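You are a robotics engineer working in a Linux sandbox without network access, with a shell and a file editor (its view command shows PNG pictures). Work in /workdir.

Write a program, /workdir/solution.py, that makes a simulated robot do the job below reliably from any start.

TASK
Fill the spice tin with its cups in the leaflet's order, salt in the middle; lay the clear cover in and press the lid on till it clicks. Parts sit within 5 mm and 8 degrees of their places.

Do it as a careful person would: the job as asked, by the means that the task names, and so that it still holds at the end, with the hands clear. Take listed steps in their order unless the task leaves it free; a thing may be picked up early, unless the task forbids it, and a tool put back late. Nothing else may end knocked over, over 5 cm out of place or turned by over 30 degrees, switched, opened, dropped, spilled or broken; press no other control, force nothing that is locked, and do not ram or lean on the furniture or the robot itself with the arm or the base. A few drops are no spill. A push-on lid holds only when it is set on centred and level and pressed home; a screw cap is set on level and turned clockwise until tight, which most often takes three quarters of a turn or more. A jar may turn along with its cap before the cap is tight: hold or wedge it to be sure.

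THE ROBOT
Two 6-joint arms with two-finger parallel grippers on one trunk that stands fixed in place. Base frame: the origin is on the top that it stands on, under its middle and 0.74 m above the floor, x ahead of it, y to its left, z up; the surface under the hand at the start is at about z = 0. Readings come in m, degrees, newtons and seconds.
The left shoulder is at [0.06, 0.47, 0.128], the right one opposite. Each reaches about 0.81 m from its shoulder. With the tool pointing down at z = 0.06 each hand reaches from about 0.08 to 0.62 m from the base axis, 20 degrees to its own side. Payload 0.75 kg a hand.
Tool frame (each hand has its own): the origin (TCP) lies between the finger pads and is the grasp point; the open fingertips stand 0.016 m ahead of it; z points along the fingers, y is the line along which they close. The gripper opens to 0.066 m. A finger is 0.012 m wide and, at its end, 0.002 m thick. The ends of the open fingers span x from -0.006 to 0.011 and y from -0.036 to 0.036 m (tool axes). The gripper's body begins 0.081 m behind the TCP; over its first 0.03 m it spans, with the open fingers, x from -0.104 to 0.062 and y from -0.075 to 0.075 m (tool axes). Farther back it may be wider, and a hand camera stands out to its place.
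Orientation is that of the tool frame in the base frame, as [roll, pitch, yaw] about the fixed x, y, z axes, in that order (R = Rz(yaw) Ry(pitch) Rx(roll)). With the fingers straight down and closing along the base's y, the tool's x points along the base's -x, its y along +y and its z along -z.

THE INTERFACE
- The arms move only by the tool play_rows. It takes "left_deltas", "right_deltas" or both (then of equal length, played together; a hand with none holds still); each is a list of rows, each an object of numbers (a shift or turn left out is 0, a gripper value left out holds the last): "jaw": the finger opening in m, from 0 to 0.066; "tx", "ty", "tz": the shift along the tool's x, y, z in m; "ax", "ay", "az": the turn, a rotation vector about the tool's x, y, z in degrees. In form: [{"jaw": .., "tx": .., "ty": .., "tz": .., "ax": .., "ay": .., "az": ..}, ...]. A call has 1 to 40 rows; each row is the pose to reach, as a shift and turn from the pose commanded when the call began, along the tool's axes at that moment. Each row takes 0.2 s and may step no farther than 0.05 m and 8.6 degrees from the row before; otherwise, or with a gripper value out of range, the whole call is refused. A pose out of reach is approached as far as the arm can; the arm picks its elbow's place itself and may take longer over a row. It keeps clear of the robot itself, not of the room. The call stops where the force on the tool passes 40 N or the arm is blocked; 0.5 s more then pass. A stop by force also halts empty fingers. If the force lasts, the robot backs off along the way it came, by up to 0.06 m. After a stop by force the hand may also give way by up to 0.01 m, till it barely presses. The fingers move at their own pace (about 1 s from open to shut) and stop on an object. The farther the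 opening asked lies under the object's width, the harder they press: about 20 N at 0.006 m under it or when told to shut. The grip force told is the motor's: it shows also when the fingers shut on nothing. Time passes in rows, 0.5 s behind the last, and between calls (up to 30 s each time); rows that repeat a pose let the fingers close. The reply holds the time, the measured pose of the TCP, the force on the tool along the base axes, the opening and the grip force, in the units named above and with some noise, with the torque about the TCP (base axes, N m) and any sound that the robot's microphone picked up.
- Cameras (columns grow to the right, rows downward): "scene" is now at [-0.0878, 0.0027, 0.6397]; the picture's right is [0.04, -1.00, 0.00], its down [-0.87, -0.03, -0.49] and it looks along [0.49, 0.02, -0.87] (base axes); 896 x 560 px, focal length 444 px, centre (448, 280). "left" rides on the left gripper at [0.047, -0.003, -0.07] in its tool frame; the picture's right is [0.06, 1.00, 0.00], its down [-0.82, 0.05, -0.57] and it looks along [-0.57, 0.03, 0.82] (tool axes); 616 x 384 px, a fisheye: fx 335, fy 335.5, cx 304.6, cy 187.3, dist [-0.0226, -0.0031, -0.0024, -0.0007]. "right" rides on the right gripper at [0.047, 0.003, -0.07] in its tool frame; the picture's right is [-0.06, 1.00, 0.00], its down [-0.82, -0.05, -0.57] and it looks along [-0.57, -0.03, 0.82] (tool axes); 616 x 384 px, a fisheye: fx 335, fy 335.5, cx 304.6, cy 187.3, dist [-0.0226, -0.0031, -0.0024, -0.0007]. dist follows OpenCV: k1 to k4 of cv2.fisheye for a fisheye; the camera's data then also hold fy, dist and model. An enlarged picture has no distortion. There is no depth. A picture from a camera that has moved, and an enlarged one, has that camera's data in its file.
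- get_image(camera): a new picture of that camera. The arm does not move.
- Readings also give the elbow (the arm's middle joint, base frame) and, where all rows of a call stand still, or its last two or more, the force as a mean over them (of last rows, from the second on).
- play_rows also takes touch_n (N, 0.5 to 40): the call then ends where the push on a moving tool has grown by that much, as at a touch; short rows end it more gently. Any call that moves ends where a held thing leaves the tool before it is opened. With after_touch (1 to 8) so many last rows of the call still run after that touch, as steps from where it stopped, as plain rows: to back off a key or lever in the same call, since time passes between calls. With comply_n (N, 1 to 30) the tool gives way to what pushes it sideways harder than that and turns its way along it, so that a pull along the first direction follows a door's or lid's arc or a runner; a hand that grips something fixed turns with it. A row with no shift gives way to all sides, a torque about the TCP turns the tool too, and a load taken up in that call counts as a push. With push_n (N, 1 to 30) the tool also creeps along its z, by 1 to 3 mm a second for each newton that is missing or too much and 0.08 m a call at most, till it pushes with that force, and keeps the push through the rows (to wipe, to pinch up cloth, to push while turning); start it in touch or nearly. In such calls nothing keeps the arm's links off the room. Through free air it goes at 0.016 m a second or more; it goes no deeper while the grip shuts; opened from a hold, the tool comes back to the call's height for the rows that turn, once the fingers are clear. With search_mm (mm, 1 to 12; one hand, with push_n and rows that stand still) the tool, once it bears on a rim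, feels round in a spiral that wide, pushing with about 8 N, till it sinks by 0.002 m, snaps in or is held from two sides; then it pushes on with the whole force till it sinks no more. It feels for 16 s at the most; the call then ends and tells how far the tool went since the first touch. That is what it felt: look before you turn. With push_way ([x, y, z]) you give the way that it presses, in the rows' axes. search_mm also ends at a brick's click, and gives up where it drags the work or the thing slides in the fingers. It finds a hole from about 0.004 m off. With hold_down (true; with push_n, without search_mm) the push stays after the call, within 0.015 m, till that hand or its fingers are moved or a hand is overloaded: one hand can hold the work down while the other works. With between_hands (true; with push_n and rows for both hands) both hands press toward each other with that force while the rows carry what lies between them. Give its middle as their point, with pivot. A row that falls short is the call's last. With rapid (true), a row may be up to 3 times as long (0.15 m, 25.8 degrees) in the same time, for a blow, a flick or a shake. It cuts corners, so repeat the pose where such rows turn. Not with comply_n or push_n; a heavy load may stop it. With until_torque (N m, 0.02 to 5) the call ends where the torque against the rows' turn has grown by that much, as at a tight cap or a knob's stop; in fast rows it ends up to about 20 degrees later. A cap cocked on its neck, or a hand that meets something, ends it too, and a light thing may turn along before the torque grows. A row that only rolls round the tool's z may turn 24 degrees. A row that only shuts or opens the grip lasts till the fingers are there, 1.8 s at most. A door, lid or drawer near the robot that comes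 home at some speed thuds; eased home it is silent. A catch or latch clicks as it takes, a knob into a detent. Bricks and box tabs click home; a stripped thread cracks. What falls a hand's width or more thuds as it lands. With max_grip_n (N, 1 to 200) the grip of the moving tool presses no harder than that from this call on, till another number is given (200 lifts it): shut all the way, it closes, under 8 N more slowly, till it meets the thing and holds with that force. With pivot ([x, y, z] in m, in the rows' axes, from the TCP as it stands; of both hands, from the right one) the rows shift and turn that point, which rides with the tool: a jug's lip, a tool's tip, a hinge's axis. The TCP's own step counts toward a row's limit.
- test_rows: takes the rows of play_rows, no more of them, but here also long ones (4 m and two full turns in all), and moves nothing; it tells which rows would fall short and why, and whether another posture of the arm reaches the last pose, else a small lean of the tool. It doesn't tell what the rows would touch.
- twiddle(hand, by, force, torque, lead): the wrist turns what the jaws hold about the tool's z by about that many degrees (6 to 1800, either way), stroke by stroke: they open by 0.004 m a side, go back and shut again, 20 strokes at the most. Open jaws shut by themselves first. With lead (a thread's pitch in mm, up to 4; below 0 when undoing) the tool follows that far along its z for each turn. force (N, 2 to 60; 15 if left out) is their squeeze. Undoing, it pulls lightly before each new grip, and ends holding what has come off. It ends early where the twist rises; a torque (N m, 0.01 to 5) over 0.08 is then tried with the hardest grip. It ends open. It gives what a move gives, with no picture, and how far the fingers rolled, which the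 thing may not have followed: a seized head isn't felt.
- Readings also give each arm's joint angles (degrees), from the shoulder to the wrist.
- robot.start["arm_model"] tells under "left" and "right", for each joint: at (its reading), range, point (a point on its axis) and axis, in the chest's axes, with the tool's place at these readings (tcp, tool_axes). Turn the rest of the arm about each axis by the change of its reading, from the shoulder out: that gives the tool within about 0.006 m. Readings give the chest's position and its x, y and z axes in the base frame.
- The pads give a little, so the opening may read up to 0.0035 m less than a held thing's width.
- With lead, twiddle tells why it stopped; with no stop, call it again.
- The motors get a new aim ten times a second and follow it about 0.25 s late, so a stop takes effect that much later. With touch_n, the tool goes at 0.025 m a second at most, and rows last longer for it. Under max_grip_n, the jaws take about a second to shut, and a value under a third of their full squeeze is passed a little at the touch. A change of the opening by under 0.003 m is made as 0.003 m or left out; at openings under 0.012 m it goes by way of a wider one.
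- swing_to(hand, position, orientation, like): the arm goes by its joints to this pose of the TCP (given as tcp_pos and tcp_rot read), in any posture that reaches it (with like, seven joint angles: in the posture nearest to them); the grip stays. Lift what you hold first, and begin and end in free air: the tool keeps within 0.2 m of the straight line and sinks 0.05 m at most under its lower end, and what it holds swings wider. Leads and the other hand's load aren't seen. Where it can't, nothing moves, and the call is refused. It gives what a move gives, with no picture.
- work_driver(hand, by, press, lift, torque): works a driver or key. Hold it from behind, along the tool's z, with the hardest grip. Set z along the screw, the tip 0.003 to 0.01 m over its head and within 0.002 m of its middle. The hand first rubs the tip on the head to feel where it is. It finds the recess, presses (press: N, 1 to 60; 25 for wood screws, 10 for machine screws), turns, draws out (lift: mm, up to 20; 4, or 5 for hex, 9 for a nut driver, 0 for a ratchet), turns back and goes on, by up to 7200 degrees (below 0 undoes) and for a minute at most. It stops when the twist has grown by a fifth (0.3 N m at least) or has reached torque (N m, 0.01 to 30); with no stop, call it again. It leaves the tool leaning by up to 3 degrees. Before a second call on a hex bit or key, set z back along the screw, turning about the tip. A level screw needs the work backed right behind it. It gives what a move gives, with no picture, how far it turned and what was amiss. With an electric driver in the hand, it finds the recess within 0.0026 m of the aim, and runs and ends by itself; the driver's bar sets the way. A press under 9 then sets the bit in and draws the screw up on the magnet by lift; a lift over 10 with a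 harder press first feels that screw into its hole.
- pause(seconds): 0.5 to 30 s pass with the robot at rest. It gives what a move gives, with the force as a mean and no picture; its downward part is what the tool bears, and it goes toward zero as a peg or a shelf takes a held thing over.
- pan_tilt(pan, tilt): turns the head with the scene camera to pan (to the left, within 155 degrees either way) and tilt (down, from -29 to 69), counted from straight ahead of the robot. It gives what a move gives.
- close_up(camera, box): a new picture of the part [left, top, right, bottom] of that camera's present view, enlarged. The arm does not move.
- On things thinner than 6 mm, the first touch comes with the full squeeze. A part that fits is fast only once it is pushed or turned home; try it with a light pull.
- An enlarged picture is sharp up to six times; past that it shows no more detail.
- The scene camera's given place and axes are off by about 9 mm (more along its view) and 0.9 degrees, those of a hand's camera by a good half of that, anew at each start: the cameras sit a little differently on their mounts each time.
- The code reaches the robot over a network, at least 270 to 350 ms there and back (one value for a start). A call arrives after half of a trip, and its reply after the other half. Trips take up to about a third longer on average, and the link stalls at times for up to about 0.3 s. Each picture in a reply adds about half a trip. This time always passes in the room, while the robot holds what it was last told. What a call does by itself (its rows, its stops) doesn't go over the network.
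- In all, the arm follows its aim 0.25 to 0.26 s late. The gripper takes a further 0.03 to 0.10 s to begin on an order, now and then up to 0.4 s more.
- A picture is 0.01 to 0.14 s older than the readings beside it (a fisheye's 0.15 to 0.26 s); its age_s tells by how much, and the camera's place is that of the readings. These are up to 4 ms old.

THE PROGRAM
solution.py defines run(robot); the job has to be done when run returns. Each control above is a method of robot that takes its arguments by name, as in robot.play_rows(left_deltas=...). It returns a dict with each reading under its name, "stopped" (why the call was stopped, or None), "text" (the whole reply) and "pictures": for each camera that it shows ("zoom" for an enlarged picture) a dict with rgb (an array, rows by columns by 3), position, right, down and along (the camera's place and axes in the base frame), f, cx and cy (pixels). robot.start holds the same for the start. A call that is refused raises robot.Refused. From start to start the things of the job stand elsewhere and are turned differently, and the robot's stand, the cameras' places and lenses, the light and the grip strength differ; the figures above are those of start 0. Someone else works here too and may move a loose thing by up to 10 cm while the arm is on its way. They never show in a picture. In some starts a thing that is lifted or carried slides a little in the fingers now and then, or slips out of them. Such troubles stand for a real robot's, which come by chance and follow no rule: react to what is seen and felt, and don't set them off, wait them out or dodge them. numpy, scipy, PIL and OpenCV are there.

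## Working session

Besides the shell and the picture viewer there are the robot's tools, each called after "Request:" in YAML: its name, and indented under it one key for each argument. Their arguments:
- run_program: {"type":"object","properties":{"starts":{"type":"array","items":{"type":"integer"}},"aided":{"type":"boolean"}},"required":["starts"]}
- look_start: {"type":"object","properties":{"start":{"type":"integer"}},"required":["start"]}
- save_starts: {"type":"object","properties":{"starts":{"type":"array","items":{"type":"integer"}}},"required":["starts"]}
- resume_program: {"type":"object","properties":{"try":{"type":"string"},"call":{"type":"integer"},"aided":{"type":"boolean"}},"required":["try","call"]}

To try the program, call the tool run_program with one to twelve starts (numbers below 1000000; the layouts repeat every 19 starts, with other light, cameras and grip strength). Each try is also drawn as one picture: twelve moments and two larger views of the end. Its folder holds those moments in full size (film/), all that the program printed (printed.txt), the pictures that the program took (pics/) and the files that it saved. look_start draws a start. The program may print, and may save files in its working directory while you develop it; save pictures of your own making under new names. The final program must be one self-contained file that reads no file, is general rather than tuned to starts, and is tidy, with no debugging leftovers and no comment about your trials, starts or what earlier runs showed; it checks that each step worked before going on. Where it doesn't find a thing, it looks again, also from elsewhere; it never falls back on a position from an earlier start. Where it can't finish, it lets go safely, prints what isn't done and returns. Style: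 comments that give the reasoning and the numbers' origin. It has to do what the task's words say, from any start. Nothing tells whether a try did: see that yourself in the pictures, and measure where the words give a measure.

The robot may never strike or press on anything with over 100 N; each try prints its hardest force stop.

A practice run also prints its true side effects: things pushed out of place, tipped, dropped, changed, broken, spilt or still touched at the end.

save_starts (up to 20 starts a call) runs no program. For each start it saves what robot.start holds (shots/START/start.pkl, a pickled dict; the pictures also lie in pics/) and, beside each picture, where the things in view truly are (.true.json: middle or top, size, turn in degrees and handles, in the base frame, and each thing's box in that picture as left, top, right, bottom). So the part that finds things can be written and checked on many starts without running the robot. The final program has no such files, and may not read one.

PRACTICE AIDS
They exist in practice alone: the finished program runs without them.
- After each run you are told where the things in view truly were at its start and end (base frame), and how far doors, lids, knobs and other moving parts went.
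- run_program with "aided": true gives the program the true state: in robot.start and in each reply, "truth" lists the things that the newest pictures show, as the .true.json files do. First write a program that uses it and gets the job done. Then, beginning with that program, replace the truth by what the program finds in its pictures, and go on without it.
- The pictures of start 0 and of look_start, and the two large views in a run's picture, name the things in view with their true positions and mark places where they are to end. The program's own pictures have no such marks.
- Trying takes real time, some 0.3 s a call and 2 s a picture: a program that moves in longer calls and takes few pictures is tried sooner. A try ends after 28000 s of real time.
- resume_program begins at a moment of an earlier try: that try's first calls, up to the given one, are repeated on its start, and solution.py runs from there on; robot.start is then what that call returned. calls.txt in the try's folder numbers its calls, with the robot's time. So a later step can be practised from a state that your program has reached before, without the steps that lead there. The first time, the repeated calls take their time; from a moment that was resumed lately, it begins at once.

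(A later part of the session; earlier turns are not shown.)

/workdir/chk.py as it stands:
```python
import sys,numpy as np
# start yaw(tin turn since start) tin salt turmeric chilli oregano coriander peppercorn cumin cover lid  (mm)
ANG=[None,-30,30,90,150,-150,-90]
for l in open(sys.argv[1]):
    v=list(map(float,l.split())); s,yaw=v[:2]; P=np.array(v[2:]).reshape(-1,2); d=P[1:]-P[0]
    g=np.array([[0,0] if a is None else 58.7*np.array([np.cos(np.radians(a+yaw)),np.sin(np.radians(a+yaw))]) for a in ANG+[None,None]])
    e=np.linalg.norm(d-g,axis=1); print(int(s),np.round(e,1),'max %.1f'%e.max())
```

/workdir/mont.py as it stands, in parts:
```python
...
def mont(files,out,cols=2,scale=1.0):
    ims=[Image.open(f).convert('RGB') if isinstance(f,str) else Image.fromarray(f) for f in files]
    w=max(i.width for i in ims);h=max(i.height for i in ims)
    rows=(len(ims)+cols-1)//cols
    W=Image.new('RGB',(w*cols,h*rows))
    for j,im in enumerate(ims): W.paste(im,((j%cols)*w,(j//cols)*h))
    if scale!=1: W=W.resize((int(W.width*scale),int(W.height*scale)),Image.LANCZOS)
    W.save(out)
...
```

```bash
cd /workdir; cat > e053.txt <<'E'
160 1 315 -60 316 -60 364 -87 367 -31 316 -1 264 -30 264 -88 314 -120 316 -61 315 -60
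161 0 321 -52 322 -51 371 -83 371 -22 319 7 269 -24 268 -81 319 -110 321 -53 321 -52
162 0 316 -25 316 -25 366 -56 366 4 316 34 266 4 264 -53 314 -85 316 -25 316 -25
163 1 267 43 266 42 319 12 320 71 269 101 216 72 216 13 267 -16 268 43 267 43
164 0 321 -53 321 -53 372 -84 372 -23 321 6 269 -23 268 -82 318 -111 320 -54 321 -53
165 0 273 -2 274 -1 326 -32 323 29 274 56 221 27 222 -31 274 -61 274 -3 273 -2
166 1 320 -54 320 -54 370 -83 370 -21 318 6 271 -25 269 -85 321 -113 319 -55 320 -54
167 -1 316 -59 316 -59 366 -91 367 -29 315 1 264 -29 263 -88 313 -119 315 -59 316 -59
168 0 270 -4 269 -3 320 -34 319 24 269 56 218 27 219 -34 269 -63 270 -4 270 -4
169 0 321 -54 322 -53 373 -83 373 -23 321 6 270 -25 270 -84 321 -113 322 -54 321 -54
170 0 321 -56 321 -57 371 -86 371 -27 319 1 269 -27 269 -85 320 -115 321 -57 321 -56
171 0 321 -5 320 -5 371 -33 371 26 319 55 269 25 269 -33 320 -64 320 -4 321 -5
E
python chk.py e053.txt | sed 's/\[.*\]//' | tr '\n' ';'; echo; cmp solution.py runs/053_start171/solution.py && echo same; python - <<'E'
from mont import mont
from PIL import Image
import numpy as np, glob
ims=[]
for s in range(160,172):
    im=Image.open(sorted(glob.glob(f'runs/053_start{s}/pics/*_zoom.png'))[-1]).convert('RGB'); k=280/im.width; ims.append(np.array(im.resize((280,int(im.height*k)))))
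mont(ims,'pics/m053.png',4)
E
```

```text
160  max 2.8;161  max 2.2;162  max 2.4;163  max 3.5;164  max 3.1;165  max 2.3;166  max 2.8;167  max 2.4;168  max 2.3;169  max 2.0;170  max 2.6;171  max 2.4;
same
```

View /workdir/pics/m053.png

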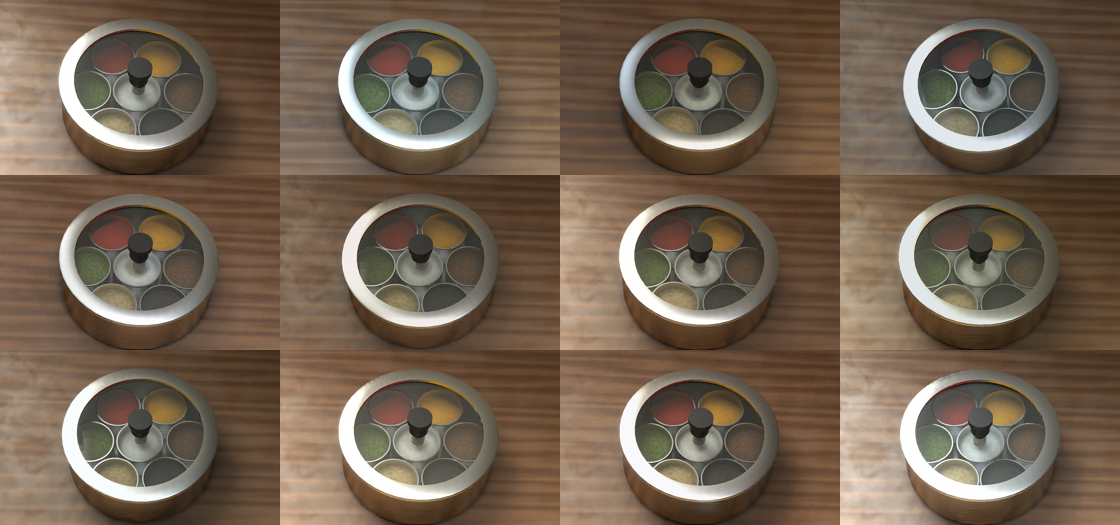

